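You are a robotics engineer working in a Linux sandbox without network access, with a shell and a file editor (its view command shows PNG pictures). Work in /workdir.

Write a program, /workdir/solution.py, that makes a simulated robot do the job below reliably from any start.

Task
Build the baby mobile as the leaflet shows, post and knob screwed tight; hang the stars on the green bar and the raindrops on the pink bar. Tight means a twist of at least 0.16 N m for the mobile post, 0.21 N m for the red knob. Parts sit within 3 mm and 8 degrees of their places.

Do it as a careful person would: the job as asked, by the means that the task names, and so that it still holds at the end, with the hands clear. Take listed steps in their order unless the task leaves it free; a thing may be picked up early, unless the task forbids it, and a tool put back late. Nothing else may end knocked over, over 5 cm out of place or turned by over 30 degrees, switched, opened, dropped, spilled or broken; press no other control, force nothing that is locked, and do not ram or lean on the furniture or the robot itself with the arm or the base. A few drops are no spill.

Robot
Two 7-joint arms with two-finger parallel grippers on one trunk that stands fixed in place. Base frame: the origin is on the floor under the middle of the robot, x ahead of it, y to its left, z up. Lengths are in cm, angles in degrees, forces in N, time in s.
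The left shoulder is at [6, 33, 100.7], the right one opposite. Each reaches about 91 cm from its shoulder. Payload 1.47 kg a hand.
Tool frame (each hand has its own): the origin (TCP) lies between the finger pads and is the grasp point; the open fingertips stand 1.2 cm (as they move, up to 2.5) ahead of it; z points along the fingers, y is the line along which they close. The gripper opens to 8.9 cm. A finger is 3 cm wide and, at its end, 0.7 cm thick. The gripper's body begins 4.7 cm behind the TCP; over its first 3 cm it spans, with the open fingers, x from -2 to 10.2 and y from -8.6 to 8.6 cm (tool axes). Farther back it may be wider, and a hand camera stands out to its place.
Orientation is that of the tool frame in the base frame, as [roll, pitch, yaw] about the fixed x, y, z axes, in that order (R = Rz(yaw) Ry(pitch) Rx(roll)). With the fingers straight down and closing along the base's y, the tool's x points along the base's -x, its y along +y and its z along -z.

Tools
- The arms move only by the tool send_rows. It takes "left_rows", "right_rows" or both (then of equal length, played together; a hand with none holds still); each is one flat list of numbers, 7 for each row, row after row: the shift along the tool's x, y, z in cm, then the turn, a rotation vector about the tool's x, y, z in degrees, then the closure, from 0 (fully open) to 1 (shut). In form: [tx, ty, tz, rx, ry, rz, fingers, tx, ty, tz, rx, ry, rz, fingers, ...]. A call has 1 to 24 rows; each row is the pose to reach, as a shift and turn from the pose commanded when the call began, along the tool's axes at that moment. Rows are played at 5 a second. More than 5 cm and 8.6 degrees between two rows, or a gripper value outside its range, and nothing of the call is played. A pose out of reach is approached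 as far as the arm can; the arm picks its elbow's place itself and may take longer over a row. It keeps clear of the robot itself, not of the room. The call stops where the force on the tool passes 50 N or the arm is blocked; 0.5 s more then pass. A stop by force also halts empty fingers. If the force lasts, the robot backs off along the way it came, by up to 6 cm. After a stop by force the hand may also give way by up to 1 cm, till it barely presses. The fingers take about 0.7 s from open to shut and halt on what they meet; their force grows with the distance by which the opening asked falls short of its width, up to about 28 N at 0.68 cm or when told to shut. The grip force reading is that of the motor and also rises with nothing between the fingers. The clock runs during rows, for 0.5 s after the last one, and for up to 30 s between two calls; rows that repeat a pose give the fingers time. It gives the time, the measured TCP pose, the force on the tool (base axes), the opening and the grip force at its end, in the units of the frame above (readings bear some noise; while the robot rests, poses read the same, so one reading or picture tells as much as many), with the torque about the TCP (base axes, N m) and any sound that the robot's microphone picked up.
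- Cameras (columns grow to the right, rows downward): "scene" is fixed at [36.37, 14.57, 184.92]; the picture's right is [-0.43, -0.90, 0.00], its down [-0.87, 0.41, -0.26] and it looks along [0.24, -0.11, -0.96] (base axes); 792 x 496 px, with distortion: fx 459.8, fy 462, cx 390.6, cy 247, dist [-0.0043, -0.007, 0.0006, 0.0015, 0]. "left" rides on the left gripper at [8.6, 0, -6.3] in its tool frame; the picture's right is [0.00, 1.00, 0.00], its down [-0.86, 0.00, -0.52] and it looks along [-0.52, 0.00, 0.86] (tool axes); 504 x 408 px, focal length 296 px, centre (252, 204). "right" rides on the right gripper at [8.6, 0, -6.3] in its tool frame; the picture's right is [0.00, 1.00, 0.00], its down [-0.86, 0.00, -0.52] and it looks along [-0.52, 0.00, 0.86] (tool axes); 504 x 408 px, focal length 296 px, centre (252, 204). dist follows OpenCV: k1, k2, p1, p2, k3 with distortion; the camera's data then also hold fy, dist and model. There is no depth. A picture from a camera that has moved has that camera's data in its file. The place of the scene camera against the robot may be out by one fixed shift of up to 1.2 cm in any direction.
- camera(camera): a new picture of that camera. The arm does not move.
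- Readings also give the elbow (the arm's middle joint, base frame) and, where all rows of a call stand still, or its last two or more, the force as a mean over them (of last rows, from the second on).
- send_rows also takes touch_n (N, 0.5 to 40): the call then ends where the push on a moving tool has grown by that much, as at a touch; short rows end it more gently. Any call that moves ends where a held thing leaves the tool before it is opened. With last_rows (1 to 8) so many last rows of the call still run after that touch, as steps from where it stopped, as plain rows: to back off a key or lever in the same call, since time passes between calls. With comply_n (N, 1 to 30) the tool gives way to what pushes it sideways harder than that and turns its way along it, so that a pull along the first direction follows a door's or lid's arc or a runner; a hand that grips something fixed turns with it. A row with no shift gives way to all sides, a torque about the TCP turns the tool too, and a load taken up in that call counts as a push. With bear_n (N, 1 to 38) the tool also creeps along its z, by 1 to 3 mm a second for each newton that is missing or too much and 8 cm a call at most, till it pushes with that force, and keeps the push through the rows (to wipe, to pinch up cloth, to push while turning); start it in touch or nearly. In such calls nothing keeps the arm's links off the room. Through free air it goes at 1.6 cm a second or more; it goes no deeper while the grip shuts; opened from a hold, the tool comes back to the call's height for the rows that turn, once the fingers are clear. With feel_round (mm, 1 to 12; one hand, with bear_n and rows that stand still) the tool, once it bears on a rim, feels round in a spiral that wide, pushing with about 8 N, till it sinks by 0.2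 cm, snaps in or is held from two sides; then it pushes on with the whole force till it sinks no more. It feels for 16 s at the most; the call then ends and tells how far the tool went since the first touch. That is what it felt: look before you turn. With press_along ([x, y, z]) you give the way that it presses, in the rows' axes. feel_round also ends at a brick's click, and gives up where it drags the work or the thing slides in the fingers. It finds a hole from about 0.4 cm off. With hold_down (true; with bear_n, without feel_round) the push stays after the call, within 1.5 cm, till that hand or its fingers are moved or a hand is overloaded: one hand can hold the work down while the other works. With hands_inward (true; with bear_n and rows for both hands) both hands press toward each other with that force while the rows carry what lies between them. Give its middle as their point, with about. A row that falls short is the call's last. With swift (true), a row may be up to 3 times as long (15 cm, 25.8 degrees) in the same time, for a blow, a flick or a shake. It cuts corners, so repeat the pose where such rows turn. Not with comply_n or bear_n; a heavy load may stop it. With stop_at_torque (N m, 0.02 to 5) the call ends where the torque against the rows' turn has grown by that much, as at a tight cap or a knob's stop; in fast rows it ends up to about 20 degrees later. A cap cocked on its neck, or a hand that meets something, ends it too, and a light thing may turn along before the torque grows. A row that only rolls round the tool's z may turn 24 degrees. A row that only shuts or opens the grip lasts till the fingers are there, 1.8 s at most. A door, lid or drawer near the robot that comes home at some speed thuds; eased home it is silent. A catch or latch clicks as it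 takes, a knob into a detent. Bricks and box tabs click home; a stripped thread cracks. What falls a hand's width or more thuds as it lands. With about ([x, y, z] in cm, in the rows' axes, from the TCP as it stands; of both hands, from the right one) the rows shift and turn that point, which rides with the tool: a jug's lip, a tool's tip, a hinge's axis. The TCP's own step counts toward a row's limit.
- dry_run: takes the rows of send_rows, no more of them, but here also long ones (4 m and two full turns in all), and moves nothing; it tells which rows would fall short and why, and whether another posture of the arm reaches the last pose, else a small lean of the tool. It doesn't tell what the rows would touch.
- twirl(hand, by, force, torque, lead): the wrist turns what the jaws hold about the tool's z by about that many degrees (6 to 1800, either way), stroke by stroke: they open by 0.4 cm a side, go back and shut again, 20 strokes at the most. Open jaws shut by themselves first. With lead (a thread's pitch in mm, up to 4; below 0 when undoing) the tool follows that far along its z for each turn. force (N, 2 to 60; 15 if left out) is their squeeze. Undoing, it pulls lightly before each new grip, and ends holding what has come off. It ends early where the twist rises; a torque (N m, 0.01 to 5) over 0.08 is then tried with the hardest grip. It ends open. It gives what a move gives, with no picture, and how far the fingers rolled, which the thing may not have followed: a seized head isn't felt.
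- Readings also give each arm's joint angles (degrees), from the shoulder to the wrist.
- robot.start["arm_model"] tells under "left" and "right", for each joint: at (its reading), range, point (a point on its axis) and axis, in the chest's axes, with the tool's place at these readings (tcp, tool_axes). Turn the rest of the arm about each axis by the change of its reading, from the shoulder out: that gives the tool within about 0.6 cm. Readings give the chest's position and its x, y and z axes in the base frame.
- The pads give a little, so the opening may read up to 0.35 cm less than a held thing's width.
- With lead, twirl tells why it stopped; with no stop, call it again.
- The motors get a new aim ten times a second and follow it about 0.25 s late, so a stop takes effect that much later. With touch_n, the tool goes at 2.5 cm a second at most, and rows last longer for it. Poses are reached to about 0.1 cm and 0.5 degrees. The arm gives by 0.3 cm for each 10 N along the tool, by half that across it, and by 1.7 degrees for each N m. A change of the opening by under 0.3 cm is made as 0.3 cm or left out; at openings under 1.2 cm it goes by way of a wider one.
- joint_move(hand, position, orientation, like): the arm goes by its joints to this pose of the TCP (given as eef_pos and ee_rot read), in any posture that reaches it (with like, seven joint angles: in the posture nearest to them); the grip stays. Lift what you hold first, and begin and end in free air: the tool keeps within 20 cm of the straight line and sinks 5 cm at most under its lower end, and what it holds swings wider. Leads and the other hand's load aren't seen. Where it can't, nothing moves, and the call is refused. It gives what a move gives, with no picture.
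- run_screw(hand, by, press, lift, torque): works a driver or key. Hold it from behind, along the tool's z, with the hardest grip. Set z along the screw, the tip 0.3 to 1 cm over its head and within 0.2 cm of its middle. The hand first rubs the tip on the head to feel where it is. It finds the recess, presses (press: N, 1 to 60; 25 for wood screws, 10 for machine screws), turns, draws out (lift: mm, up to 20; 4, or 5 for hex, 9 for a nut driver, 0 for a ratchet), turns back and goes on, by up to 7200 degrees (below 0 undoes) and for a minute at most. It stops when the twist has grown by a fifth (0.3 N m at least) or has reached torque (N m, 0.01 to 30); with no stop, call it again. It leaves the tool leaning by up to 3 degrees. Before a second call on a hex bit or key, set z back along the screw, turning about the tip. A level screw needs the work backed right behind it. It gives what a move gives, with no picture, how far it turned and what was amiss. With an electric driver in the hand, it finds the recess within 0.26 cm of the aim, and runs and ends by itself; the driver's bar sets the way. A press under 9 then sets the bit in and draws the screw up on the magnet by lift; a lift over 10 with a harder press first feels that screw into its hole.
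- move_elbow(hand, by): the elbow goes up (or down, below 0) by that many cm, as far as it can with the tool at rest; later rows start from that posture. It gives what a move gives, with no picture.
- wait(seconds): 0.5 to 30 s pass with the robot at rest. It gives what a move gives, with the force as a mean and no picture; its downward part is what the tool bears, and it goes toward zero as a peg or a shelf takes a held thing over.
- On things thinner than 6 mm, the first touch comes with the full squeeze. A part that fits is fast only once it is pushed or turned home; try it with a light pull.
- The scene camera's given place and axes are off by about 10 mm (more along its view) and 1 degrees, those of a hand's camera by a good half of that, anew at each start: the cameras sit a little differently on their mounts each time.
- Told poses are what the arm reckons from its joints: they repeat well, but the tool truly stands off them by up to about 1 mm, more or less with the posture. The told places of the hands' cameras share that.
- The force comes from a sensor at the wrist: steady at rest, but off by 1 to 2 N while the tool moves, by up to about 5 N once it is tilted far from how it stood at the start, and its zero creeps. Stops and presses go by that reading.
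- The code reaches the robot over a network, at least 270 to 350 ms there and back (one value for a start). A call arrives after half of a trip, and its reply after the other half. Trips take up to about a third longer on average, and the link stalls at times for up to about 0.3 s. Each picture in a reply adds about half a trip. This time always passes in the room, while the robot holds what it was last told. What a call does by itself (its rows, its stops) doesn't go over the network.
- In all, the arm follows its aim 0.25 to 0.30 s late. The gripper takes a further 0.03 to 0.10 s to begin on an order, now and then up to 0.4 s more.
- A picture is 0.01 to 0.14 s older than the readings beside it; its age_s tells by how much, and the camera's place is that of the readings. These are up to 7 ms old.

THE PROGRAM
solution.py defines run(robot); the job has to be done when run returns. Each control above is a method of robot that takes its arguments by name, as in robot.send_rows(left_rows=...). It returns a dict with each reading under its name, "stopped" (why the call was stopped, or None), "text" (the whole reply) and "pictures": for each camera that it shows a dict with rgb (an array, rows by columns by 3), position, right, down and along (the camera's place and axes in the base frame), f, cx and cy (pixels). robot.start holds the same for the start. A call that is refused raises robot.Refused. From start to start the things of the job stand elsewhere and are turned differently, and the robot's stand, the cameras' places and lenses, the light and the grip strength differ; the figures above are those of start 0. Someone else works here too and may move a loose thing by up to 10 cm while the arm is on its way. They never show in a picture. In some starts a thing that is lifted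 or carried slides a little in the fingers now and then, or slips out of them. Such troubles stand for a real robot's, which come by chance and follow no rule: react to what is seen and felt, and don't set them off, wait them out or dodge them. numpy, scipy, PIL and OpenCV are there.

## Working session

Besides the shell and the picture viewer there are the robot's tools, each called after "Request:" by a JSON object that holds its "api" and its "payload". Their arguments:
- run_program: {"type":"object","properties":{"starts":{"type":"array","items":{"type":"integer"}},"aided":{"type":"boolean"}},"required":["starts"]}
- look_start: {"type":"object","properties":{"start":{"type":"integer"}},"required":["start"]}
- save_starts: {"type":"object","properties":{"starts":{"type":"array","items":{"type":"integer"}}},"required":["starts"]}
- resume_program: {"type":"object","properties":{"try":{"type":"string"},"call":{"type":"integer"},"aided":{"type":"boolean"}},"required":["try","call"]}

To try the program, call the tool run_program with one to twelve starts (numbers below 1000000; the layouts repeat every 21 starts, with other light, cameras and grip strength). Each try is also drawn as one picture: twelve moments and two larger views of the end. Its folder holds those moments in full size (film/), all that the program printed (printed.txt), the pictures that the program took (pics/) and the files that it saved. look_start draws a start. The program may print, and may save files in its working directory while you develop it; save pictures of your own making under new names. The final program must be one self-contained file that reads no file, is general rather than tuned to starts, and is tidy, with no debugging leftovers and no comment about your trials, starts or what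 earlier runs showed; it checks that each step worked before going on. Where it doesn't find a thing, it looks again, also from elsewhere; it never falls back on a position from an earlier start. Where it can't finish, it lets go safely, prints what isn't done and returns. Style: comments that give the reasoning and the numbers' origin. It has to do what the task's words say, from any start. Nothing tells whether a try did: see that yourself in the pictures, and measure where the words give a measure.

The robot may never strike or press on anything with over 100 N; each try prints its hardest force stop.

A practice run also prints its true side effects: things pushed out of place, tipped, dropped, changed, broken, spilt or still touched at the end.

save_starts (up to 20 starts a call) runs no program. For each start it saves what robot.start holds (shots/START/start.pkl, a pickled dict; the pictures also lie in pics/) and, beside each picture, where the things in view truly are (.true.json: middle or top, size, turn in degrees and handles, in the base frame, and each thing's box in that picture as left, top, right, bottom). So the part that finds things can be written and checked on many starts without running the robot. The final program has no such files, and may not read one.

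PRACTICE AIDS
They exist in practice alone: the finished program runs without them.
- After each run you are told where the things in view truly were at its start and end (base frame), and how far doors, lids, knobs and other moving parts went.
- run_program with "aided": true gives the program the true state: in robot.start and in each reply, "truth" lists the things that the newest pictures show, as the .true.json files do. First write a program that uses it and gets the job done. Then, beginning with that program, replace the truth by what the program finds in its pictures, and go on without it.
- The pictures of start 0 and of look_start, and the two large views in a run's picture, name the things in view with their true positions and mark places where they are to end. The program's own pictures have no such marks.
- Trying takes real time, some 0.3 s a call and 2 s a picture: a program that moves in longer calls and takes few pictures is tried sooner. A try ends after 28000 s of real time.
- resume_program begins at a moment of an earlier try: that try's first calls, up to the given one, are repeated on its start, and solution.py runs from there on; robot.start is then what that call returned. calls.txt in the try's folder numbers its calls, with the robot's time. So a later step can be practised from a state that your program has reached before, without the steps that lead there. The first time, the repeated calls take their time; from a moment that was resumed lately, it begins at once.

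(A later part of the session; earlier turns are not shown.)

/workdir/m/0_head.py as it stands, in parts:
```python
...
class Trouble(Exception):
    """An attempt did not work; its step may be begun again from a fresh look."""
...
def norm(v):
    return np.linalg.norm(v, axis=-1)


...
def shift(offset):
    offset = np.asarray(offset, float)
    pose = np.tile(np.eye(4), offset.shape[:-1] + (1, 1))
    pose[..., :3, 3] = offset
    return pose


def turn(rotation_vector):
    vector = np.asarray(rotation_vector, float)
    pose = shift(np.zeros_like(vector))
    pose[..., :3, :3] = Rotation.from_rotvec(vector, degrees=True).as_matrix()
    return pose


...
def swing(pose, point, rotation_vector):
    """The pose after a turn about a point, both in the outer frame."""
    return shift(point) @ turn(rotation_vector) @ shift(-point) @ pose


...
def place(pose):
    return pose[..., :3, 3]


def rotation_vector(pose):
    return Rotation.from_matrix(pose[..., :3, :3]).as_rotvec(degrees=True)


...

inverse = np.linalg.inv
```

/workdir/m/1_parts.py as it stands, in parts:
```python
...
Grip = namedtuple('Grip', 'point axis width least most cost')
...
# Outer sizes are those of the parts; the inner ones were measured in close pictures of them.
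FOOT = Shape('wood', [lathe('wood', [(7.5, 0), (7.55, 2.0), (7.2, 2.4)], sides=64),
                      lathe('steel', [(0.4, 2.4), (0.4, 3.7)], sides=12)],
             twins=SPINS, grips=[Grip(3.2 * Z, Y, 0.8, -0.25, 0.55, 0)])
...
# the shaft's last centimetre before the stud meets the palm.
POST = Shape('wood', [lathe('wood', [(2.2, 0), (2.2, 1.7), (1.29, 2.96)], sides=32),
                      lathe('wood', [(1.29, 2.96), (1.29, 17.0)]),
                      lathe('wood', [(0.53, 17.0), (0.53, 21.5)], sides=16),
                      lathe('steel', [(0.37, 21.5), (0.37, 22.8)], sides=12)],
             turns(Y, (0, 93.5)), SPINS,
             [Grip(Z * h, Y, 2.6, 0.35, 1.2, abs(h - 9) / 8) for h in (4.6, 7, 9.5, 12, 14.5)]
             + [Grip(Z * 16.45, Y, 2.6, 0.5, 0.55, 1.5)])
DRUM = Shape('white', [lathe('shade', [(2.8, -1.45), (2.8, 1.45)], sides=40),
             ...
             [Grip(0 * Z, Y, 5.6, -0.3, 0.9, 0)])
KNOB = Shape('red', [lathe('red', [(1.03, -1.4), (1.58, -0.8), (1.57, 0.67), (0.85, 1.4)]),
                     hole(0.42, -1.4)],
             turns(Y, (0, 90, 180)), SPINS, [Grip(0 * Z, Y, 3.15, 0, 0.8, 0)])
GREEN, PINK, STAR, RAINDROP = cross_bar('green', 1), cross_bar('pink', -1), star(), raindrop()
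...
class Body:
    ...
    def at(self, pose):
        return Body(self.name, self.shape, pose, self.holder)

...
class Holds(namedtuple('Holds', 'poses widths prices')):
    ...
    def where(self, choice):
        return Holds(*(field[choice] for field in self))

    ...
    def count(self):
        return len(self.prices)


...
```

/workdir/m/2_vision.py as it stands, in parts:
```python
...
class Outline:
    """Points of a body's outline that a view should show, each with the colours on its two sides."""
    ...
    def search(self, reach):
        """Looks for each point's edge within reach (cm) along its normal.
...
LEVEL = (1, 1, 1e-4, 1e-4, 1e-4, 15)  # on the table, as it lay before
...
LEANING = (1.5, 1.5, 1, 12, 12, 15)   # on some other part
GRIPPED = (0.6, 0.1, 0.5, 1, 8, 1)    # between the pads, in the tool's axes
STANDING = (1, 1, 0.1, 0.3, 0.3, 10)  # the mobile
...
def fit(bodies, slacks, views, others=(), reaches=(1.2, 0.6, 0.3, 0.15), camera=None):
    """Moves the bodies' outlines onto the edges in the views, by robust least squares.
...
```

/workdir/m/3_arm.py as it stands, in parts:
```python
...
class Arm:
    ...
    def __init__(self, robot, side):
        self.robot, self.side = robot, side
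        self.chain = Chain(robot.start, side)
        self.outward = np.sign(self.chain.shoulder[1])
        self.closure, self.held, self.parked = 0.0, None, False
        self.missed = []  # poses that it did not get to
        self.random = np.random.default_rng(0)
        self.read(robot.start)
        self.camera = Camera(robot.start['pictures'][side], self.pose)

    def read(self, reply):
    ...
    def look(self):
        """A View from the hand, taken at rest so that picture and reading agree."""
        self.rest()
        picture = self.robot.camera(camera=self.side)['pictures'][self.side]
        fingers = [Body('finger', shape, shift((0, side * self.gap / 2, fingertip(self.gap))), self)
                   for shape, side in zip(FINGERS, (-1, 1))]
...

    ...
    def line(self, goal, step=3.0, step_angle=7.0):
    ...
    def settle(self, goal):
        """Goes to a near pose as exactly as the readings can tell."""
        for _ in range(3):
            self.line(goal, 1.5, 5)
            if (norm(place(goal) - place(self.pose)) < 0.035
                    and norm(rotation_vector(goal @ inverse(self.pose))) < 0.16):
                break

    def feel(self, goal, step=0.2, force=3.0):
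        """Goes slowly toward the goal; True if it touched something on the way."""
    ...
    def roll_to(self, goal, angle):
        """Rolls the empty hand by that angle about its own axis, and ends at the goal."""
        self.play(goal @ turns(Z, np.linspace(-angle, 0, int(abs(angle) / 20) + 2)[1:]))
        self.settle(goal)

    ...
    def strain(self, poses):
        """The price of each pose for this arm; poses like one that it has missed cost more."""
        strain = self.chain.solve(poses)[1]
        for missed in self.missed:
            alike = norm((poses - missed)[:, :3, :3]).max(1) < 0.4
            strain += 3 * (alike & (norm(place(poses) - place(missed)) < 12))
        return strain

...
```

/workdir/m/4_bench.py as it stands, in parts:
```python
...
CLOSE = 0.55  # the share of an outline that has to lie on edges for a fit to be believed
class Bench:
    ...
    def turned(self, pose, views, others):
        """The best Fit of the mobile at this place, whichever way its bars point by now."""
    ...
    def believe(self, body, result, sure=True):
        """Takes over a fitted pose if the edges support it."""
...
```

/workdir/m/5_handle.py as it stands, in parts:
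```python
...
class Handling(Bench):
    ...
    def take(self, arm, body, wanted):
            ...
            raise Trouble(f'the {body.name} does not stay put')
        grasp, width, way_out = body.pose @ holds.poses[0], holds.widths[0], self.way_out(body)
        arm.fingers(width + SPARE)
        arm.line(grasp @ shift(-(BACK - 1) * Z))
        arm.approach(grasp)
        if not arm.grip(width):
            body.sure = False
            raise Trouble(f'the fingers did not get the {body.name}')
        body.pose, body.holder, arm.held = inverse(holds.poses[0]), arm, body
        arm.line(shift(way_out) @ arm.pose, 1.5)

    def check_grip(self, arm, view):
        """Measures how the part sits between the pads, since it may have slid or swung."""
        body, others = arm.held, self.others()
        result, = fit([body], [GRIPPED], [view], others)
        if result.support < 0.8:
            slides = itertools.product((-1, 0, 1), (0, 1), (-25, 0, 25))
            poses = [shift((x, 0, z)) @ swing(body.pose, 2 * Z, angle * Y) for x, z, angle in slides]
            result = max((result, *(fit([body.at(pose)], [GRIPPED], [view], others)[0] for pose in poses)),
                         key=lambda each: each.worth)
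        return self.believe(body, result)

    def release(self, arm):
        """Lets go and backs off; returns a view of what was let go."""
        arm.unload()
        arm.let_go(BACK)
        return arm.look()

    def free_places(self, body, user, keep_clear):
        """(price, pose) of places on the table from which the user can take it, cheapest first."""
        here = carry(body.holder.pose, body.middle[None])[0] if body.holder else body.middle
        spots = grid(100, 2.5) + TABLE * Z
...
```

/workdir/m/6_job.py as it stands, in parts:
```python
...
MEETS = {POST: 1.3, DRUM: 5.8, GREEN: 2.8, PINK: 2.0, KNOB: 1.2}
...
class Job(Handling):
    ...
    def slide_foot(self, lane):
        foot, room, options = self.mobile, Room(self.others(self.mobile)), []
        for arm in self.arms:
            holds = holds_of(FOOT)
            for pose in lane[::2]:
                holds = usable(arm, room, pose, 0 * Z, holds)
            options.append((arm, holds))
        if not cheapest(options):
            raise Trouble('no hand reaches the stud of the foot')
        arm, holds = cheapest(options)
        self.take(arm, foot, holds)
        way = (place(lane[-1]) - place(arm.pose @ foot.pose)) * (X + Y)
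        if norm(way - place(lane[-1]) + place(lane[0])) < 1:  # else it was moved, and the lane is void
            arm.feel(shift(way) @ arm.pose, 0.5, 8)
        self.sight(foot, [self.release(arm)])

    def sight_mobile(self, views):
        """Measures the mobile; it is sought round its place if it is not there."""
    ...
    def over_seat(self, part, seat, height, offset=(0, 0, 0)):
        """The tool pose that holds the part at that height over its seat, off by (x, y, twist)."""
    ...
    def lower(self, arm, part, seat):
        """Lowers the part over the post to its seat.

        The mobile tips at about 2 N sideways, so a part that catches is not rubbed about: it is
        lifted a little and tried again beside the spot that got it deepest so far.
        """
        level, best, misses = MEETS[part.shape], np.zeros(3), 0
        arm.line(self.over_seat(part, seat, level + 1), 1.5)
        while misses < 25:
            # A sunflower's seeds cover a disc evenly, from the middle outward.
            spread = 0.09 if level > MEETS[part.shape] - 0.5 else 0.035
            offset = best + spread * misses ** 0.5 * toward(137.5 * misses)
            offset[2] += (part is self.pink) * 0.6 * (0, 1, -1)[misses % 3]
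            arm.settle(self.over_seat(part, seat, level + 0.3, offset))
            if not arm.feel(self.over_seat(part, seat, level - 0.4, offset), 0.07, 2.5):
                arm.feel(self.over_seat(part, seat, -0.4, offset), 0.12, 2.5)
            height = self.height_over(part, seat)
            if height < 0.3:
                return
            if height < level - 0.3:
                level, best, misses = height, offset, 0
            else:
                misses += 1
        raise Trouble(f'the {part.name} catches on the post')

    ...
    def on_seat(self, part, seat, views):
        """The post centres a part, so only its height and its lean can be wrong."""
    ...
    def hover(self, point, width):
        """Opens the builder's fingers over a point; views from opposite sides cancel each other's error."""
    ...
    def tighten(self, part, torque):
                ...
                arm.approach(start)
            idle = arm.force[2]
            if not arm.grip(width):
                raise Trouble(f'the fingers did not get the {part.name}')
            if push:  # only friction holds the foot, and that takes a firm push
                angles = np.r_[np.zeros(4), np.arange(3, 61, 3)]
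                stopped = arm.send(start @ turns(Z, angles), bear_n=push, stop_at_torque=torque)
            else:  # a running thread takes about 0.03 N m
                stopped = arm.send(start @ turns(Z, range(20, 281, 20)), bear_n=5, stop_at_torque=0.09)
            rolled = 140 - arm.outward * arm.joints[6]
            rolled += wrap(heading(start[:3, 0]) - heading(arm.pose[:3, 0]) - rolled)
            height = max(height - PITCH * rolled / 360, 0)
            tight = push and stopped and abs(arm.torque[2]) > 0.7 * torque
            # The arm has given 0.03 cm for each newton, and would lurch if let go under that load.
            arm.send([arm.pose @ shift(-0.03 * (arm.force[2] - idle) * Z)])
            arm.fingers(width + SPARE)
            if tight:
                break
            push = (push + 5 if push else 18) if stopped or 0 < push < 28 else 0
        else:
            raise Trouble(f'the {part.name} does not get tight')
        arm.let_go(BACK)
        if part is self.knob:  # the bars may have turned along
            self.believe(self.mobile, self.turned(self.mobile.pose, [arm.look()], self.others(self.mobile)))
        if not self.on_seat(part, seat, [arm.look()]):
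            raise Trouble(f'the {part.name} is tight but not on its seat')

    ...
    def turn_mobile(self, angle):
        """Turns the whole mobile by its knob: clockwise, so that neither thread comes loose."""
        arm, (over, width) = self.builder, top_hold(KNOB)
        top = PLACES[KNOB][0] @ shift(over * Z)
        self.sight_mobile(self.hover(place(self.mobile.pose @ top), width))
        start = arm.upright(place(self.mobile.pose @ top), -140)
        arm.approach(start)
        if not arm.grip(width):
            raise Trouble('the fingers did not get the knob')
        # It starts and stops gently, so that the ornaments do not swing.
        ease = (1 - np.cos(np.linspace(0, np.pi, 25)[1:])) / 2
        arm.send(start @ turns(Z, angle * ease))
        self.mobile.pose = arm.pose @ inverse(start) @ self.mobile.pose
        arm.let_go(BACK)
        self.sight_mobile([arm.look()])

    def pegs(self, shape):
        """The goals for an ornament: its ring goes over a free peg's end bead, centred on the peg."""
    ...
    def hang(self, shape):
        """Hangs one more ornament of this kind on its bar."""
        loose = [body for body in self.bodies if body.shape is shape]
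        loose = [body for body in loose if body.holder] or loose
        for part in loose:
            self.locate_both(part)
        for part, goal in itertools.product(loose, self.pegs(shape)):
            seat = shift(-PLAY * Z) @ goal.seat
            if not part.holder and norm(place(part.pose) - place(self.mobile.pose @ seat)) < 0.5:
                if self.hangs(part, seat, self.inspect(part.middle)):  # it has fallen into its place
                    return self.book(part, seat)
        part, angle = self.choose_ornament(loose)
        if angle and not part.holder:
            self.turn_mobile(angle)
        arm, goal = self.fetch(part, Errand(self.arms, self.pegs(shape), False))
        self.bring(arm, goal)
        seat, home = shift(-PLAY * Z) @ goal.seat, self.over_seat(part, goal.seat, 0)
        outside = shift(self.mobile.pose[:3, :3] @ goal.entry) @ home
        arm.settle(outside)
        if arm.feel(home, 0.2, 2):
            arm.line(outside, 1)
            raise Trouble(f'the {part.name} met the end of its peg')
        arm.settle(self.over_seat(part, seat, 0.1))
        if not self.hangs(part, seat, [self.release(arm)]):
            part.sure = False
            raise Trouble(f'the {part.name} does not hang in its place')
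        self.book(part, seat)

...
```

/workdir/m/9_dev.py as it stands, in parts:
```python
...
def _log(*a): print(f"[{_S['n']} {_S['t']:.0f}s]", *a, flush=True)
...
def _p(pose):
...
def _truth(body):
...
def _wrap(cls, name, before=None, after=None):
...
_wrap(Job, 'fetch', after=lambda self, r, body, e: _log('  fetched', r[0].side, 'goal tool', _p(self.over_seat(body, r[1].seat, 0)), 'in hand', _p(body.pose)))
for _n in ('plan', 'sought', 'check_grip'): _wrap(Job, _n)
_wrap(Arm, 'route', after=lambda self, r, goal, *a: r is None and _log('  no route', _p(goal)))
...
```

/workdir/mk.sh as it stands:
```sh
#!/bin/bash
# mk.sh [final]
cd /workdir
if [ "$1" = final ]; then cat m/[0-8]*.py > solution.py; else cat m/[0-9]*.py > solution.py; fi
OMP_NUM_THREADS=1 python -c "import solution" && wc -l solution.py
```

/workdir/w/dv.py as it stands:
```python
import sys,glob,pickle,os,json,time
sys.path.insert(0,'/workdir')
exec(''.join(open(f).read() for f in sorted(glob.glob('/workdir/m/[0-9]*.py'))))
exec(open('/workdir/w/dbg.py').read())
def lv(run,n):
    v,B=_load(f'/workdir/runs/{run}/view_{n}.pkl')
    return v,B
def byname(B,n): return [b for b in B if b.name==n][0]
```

View /workdir/w/a.jpg

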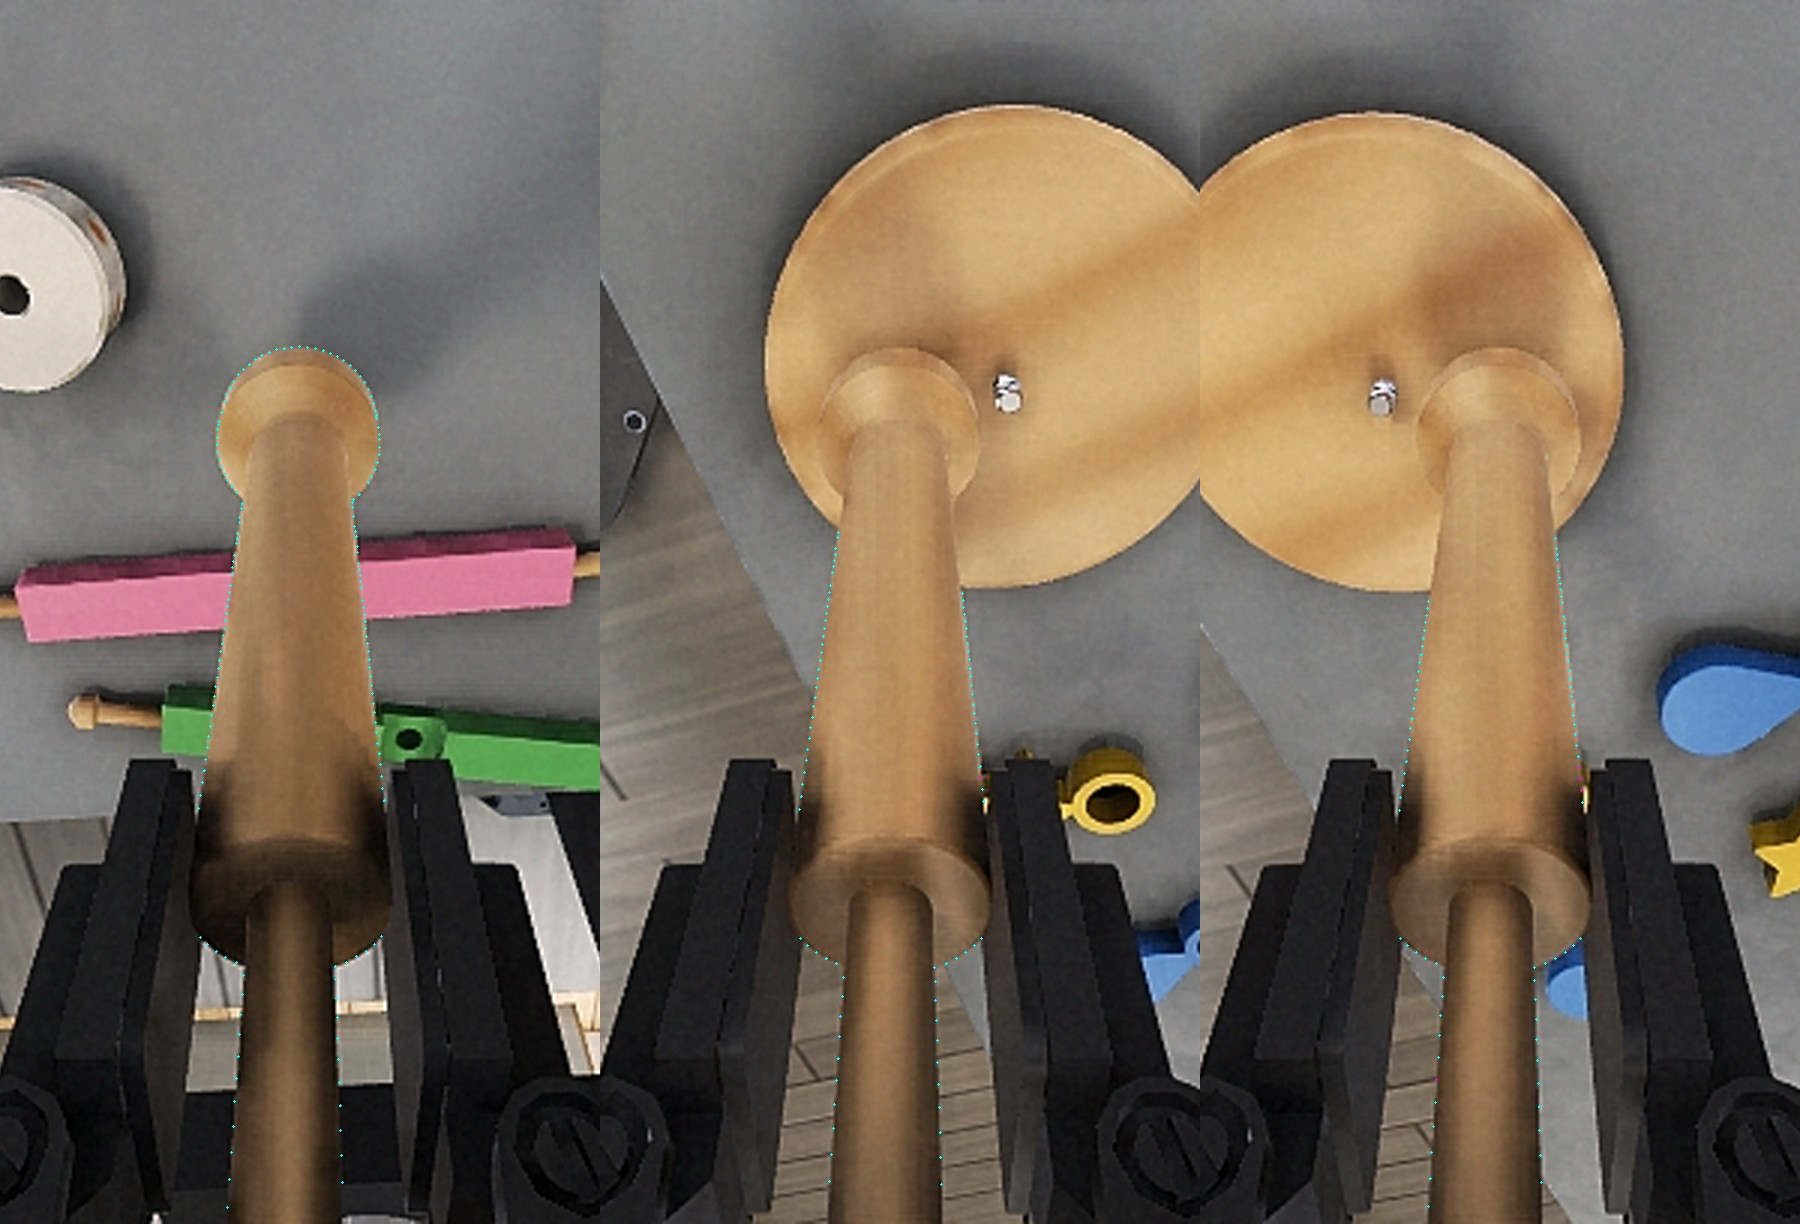

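```bash
cd /workdir; cat > w/u2.py <<'EOF'
exec(open('/workdir/w/dv.py').read())
import collections
for run in ('016_start1','016_start3','016_start9'):
    D=collections.defaultdict(list)
    ns=sorted(int(f.split('_')[-1][:-4]) for f in glob.glob(f'runs/{run}/view_*.pkl'))
    for n in ns:
        if n<50: continue
        v,B=lv(run,n)
        for b in B:
            if b.name=='leaflet' or (b.name=='foot' and b.shape is not FOOT): continue
            o=[x for x in B if x is not b]
            r,=fit([b],[(0.1,0.05,0.05,.3,2,.3) if b.holder else LEVEL],[v],o,(0.6,0.3,0.15))
            if r.support<0.8 or r.good<60: continue
            ol=Outline(v,r.body,o); l,nn,off,m=ol.search(0.15); sc=v.matrix[0,0]/l[:,2]
            ok=(m>0.7)&(abs(off)<2.5)
            part=np.array([b.name]*len(off),'U20')
            if b.name=='post': 
                z=ol.edges[:,2]; part=np.where(z<2.9,'postbase',np.where(z<16.9,'postshaft',np.where(z<17.1,'postrim',np.where(z<21.4,'postthin','poststud'))))
            if 'bar' in b.name: part=np.where(ol.inner=='hole','barhole',np.where(ol.inner=='wood','peg',b.name))
            if b.name=='drum': part=np.char.add('drum',ol.inner)
            for p in set(part): D[p].append(np.c_[sc,off][ok&(part==p)])
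    print(run)
    for p,a in sorted(D.items()):
        a=np.vstack(a); s=''
        for lo,hi in ((0,9),(9,13),(13,18),(18,25),(25,35),(35,99)):
            k=(a[:,0]>lo)&(a[:,0]<=hi); s+=f' {a[k,1].mean():5.2f}({k.sum():4d})' if k.sum()>15 else ' '*12
        print(f'{p:12s}',s)
EOF
OMP_NUM_THREADS=1 python w/u2.py
```

```text
016_start1
barhole       -0.03( 147) -0.00(  34)                                                
drumhole      -0.19(  76) -0.05(  60)  0.09(  16)  0.40(  37)                        
drumshade     -0.36( 294) -0.15( 264)  0.00(  66)  0.03( 202)                        
drumwhite      0.37( 117)  0.27(  98)  0.59(  25)  0.10(  75)                        
foot          -0.25( 191) -0.16(2264)                                                
green bar     -0.02(1089) -0.09( 103)                                                
knob                                   0.57(  29)  0.54(  34)                        
peg           -0.10( 776)  0.07( 240)  0.01(  42)                                    
pink bar       0.10( 603)  0.45( 419)  0.42( 119)                                    
postbase       0.01(  46)  0.16( 101)  0.14(  38) -0.07(  53)                        
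postrim                    0.24(  24)  0.11(  31) -0.51( 231) -0.03(  33)            
postshaft                 -0.17( 103) -0.42( 297) -0.66( 574)                        
poststud                  -0.02(  21)  0.13(  46)             -0.32( 269)            
postthin                  -0.02(  30) -0.20(  67) -0.85( 108) -0.88( 232)            
raindrop       0.02( 583)                                                            
star          -0.18( 740) -0.17( 410)                                                
016_start3
barhole       -0.25( 388) -0.18( 191) -0.36(  40) -0.20(  48)                        
drumhole      -0.33(  48)             -0.23(  16)  0.01(  24)  0.32(  50)            
drumshade     -0.21( 188) -0.12(  72)  0.06(  80) -0.19( 106)  0.41( 108)            
drumwhite      0.56(  73)  0.67(  32)                          0.32(  18)            
foot          -0.17(1714) -0.20(2967) -0.29( 217) -0.44( 247)                        
green bar     -0.28(2456) -0.43( 396) -0.35( 242) -0.29( 282)                        
peg           -0.18(1688) -0.17( 511) -0.08(  64) -0.41(  77)                        
pink bar      -0.08(1013)  0.12(1631) -0.04( 133) -0.09( 147)                        
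postbase       0.04( 164)  0.11( 451) -0.03( 184) -0.13( 103)                        
postrim                   -0.34(  50)  0.36(  46) -0.32( 287)                        
postshaft      0.01(  53) -0.40( 195) -0.32( 801) -0.31( 799) -0.71(  91)            
poststud                              -0.00(  50) -0.53(  39) -0.14( 244)  0.71(  25)
postthin                              -0.07(  44) -0.92( 250) -0.71( 393) -0.72(  29)
raindrop      -0.06(2221) -0.04( 244)                                                
star          -0.13(1854)  0.08( 447) -0.39(  53)                                    
016_start9
barhole       -0.35( 168) -0.28( 114)                                                
drumhole      -0.38(  67)             -0.19(  47)  0.25(  42)                        
drumshade     -0.41( 269)              0.05( 167) -0.02( 188)                        
drumwhite      0.32( 118)              0.39(  47)  0.08(  76)                        
foot          -0.40( 346) -0.24(2524) -0.06( 634) -0.20( 653)  0.49(  18)            
green bar     -0.30(1199) -0.09( 256) -0.14(  19)                                    
peg           -0.08( 789) -0.10( 386) -0.06( 199)                                    
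pink bar       0.09( 823)  0.52( 548) -0.03( 103)                                    
postbase       0.03(  36)  0.01( 339) -0.18( 122)                                    
postrim                               -0.05(  29) -0.62( 186)  0.13(  56)            
postshaft                 -0.13( 386) -0.37( 236) -0.77( 549) -0.67(  91) -0.65(  28)
poststud                                                      -0.07( 162) -0.42(  69)
postthin                  -0.01(  18) -0.24(  21) -0.95(  33) -1.03( 276) -0.56(  39)
raindrop      -0.09( 707) -0.07( 224)                                                
star          -0.17( 635) -0.04( 335)  0.08( 197)                                    
```

```bash
cd /workdir; cat > w/ed.py <<'EOF'
def ed(f,*pairs):
    p='/workdir/m/'+f; s=open(p).read()
    for a,b in zip(pairs[::2],pairs[1::2]):
        assert s.count(a)==1,(s.count(a),a)
        s=s.replace(a,b)
    open(p,'w').write(s)
def between(f,a,b,new):
    p='/workdir/m/'+f; s=open(p).read()
    assert s.count(a)==1,(s.count(a),a)
    i=s.index(a); j=s.index(b,i) if b else len(s)
    open(p,'w').write(s[:i]+new+s[j:])
EOF
python - <<'EOF'
exec(open('/workdir/w/ed.py').read())
ed('1_parts.py',"[(7.5, 0), (7.55, 2.0), (7.2, 2.4)]","[(7.5, 0), (7.52, 2.0), (7.2, 2.4)]",
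"(2.2, 1.7), (1.29, 2.96)]","(2.2, 1.7), (1.25, 3.0)]","[(1.29, 2.96), (1.29, 17.0)]","[(1.25, 3.0), (1.25, 17.0)]",
"[(0.53, 17.0), (0.53, 21.5)]","[(0.5, 17.0), (0.5, 21.5)]",
"Grip(Z * h, Y, 2.6,","Grip(Z * h, Y, 2.5,","Grip(Z * 16.45, Y, 2.6,","Grip(Z * 16.45, Y, 2.5,",
"(1.58, -0.8), (1.57, 0.67)","(1.6, -0.8), (1.6, 0.67)","Y, 3.15,","Y, 3.2,")
ed('2_vision.py',"(0.6, 0.1, 0.5, 1, 8, 1)    #","(0.6, 0.1, 0.5, 2, 8, 2)    #")
ed('3_arm.py',"np.linspace(-angle, 0, int(abs(angle) / 20) + 2)[1:]))","np.linspace(-angle, 0, int(abs(angle) / 20) + 2)))",
"        self.missed = []  #","        self.gripped = self.first_seen = None  # the held part's pose at first: as aimed, as fitted\n        self.missed = []  #")
ed('5_handle.py','''        body.pose, body.holder, arm.held = inverse(holds.poses[0]), arm, body
        arm.line(shift(way_out) @ arm.pose, 1.5)
''','''        # The pads centre the part and square it up; along them it stays where it lay.
        short = inverse(arm.pose) @ grasp
        body.pose = shift(place(short) * (X + Z)) @ turn(rotation_vector(short) * Y) @ inverse(holds.poses[0])
        body.holder, arm.held = arm, body
        result, = fit([body], [GRIPPED], [arm.look()], self.others())
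        arm.first_seen = result.body.pose if result.support > CLOSE else body.pose
        arm.gripped = body.pose = body.pose if alike(body.pose, arm.first_seen, 0.4, 4) else arm.first_seen
        arm.line(shift(way_out) @ arm.pose, 1.5)
''')
between('5_handle.py',"    def check_grip","    def release",'''    def check_grip(self, arm, view):
        """Measures how the part sits between the pads, since it may have slid or swung.

        One view from so near is off by up to 2 mm, but always alike: only the change since the
        first view of this grip counts.
        """
        body, others = arm.held, self.others()
        result, = fit([body.at(arm.first_seen)], [GRIPPED], [view], others)
        if result.support < 0.8:
            slides = itertools.product((-1, 0, 1), (0, 1), (-25, 0, 25))
            poses = [shift((x, 0, z)) @ swing(body.pose, 2 * Z, angle * Y) for x, z, angle in slides]
            result = max((result, *(fit([body.at(pose)], [GRIPPED], [view], others)[0] for pose in poses)),
                         key=lambda each: each.worth)
        if not self.believe(body, result):
            return False
        still = alike(body.pose, arm.first_seen, 0.12, 1)
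        body.pose = arm.gripped if still else body.pose @ inverse(arm.first_seen) @ arm.gripped
        return True

''')
ed('0_head.py','''inverse = np.linalg.inv
''','''inverse = np.linalg.inv


def alike(a, b, distance, angle):
    return norm(place(a) - place(b)) < distance and norm(rotation_vector(a @ inverse(b))) < angle
''')
ed('3_arm.py','''            if (norm(place(goal) - place(self.pose)) < 0.035
                    and norm(rotation_vector(goal @ inverse(self.pose))) < 0.16):
''','''            if alike(goal, self.pose, 0.035, 0.16):
''','''            alike = norm((poses - missed)[:, :3, :3]).max(1) < 0.4
            strain += 3 * (alike &''','''            parallel = norm((poses - missed)[:, :3, :3]).max(1) < 0.4
            strain += 3 * (parallel &''')
ed('6_job.py',"arm.feel(shift(way) @ arm.pose, 0.5, 8)","arm.feel(shift(way) @ arm.pose, 0.5, 12)",
"range(20, 281, 20))","range(0, 281, 20))",
'''                arm.feel(self.over_seat(part, seat, -0.4, offset), 0.12, 2.5)
''','''                if not arm.feel(self.over_seat(part, seat, -0.6, offset), 0.12, 2.5):
                    arm.line(self.over_seat(part, seat, MEETS[part.shape], offset), 1.5)
                    raise Trouble(f'the {part.name} met nothing')
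''',
'''        if part is self.knob:  # the bars may have turned along
            self.believe(self.mobile, self.turned(self.mobile.pose, [arm.look()], self.others(self.mobile)))
        if not self.on_seat(part, seat, [arm.look()]):
''','''        views = self.hover(place(self.mobile.pose @ seat) + over * Z, width)
        if part is self.knob:  # the bars may have turned along
            self.believe(self.mobile, self.turned(self.mobile.pose, views, self.others(self.mobile)))
        if not self.on_seat(part, seat, views):
''',
'''        arm.settle(self.over_seat(part, seat, 0.1))
''','''        self.sight_mobile([arm.look()])
        arm.settle(self.over_seat(part, seat, 0.1))
''')
ed('9_dev.py',"for _n in ('plan', 'sought', 'check_grip'): _wrap(Job, _n)","""for _n in ('plan', 'sought'): _wrap(Job, _n)
_wrap(Job, 'check_grip', after=lambda self, r, arm, v: _log('  in hand', _p(arm.held.pose), 'first', _p(arm.first_seen), _truth(arm.held)))
cv2.setNumThreads(1)""")
EOF
echo '{"views":1}' > w/cfg.json; ./mk.sh
```

```text
2103 solution.py
```

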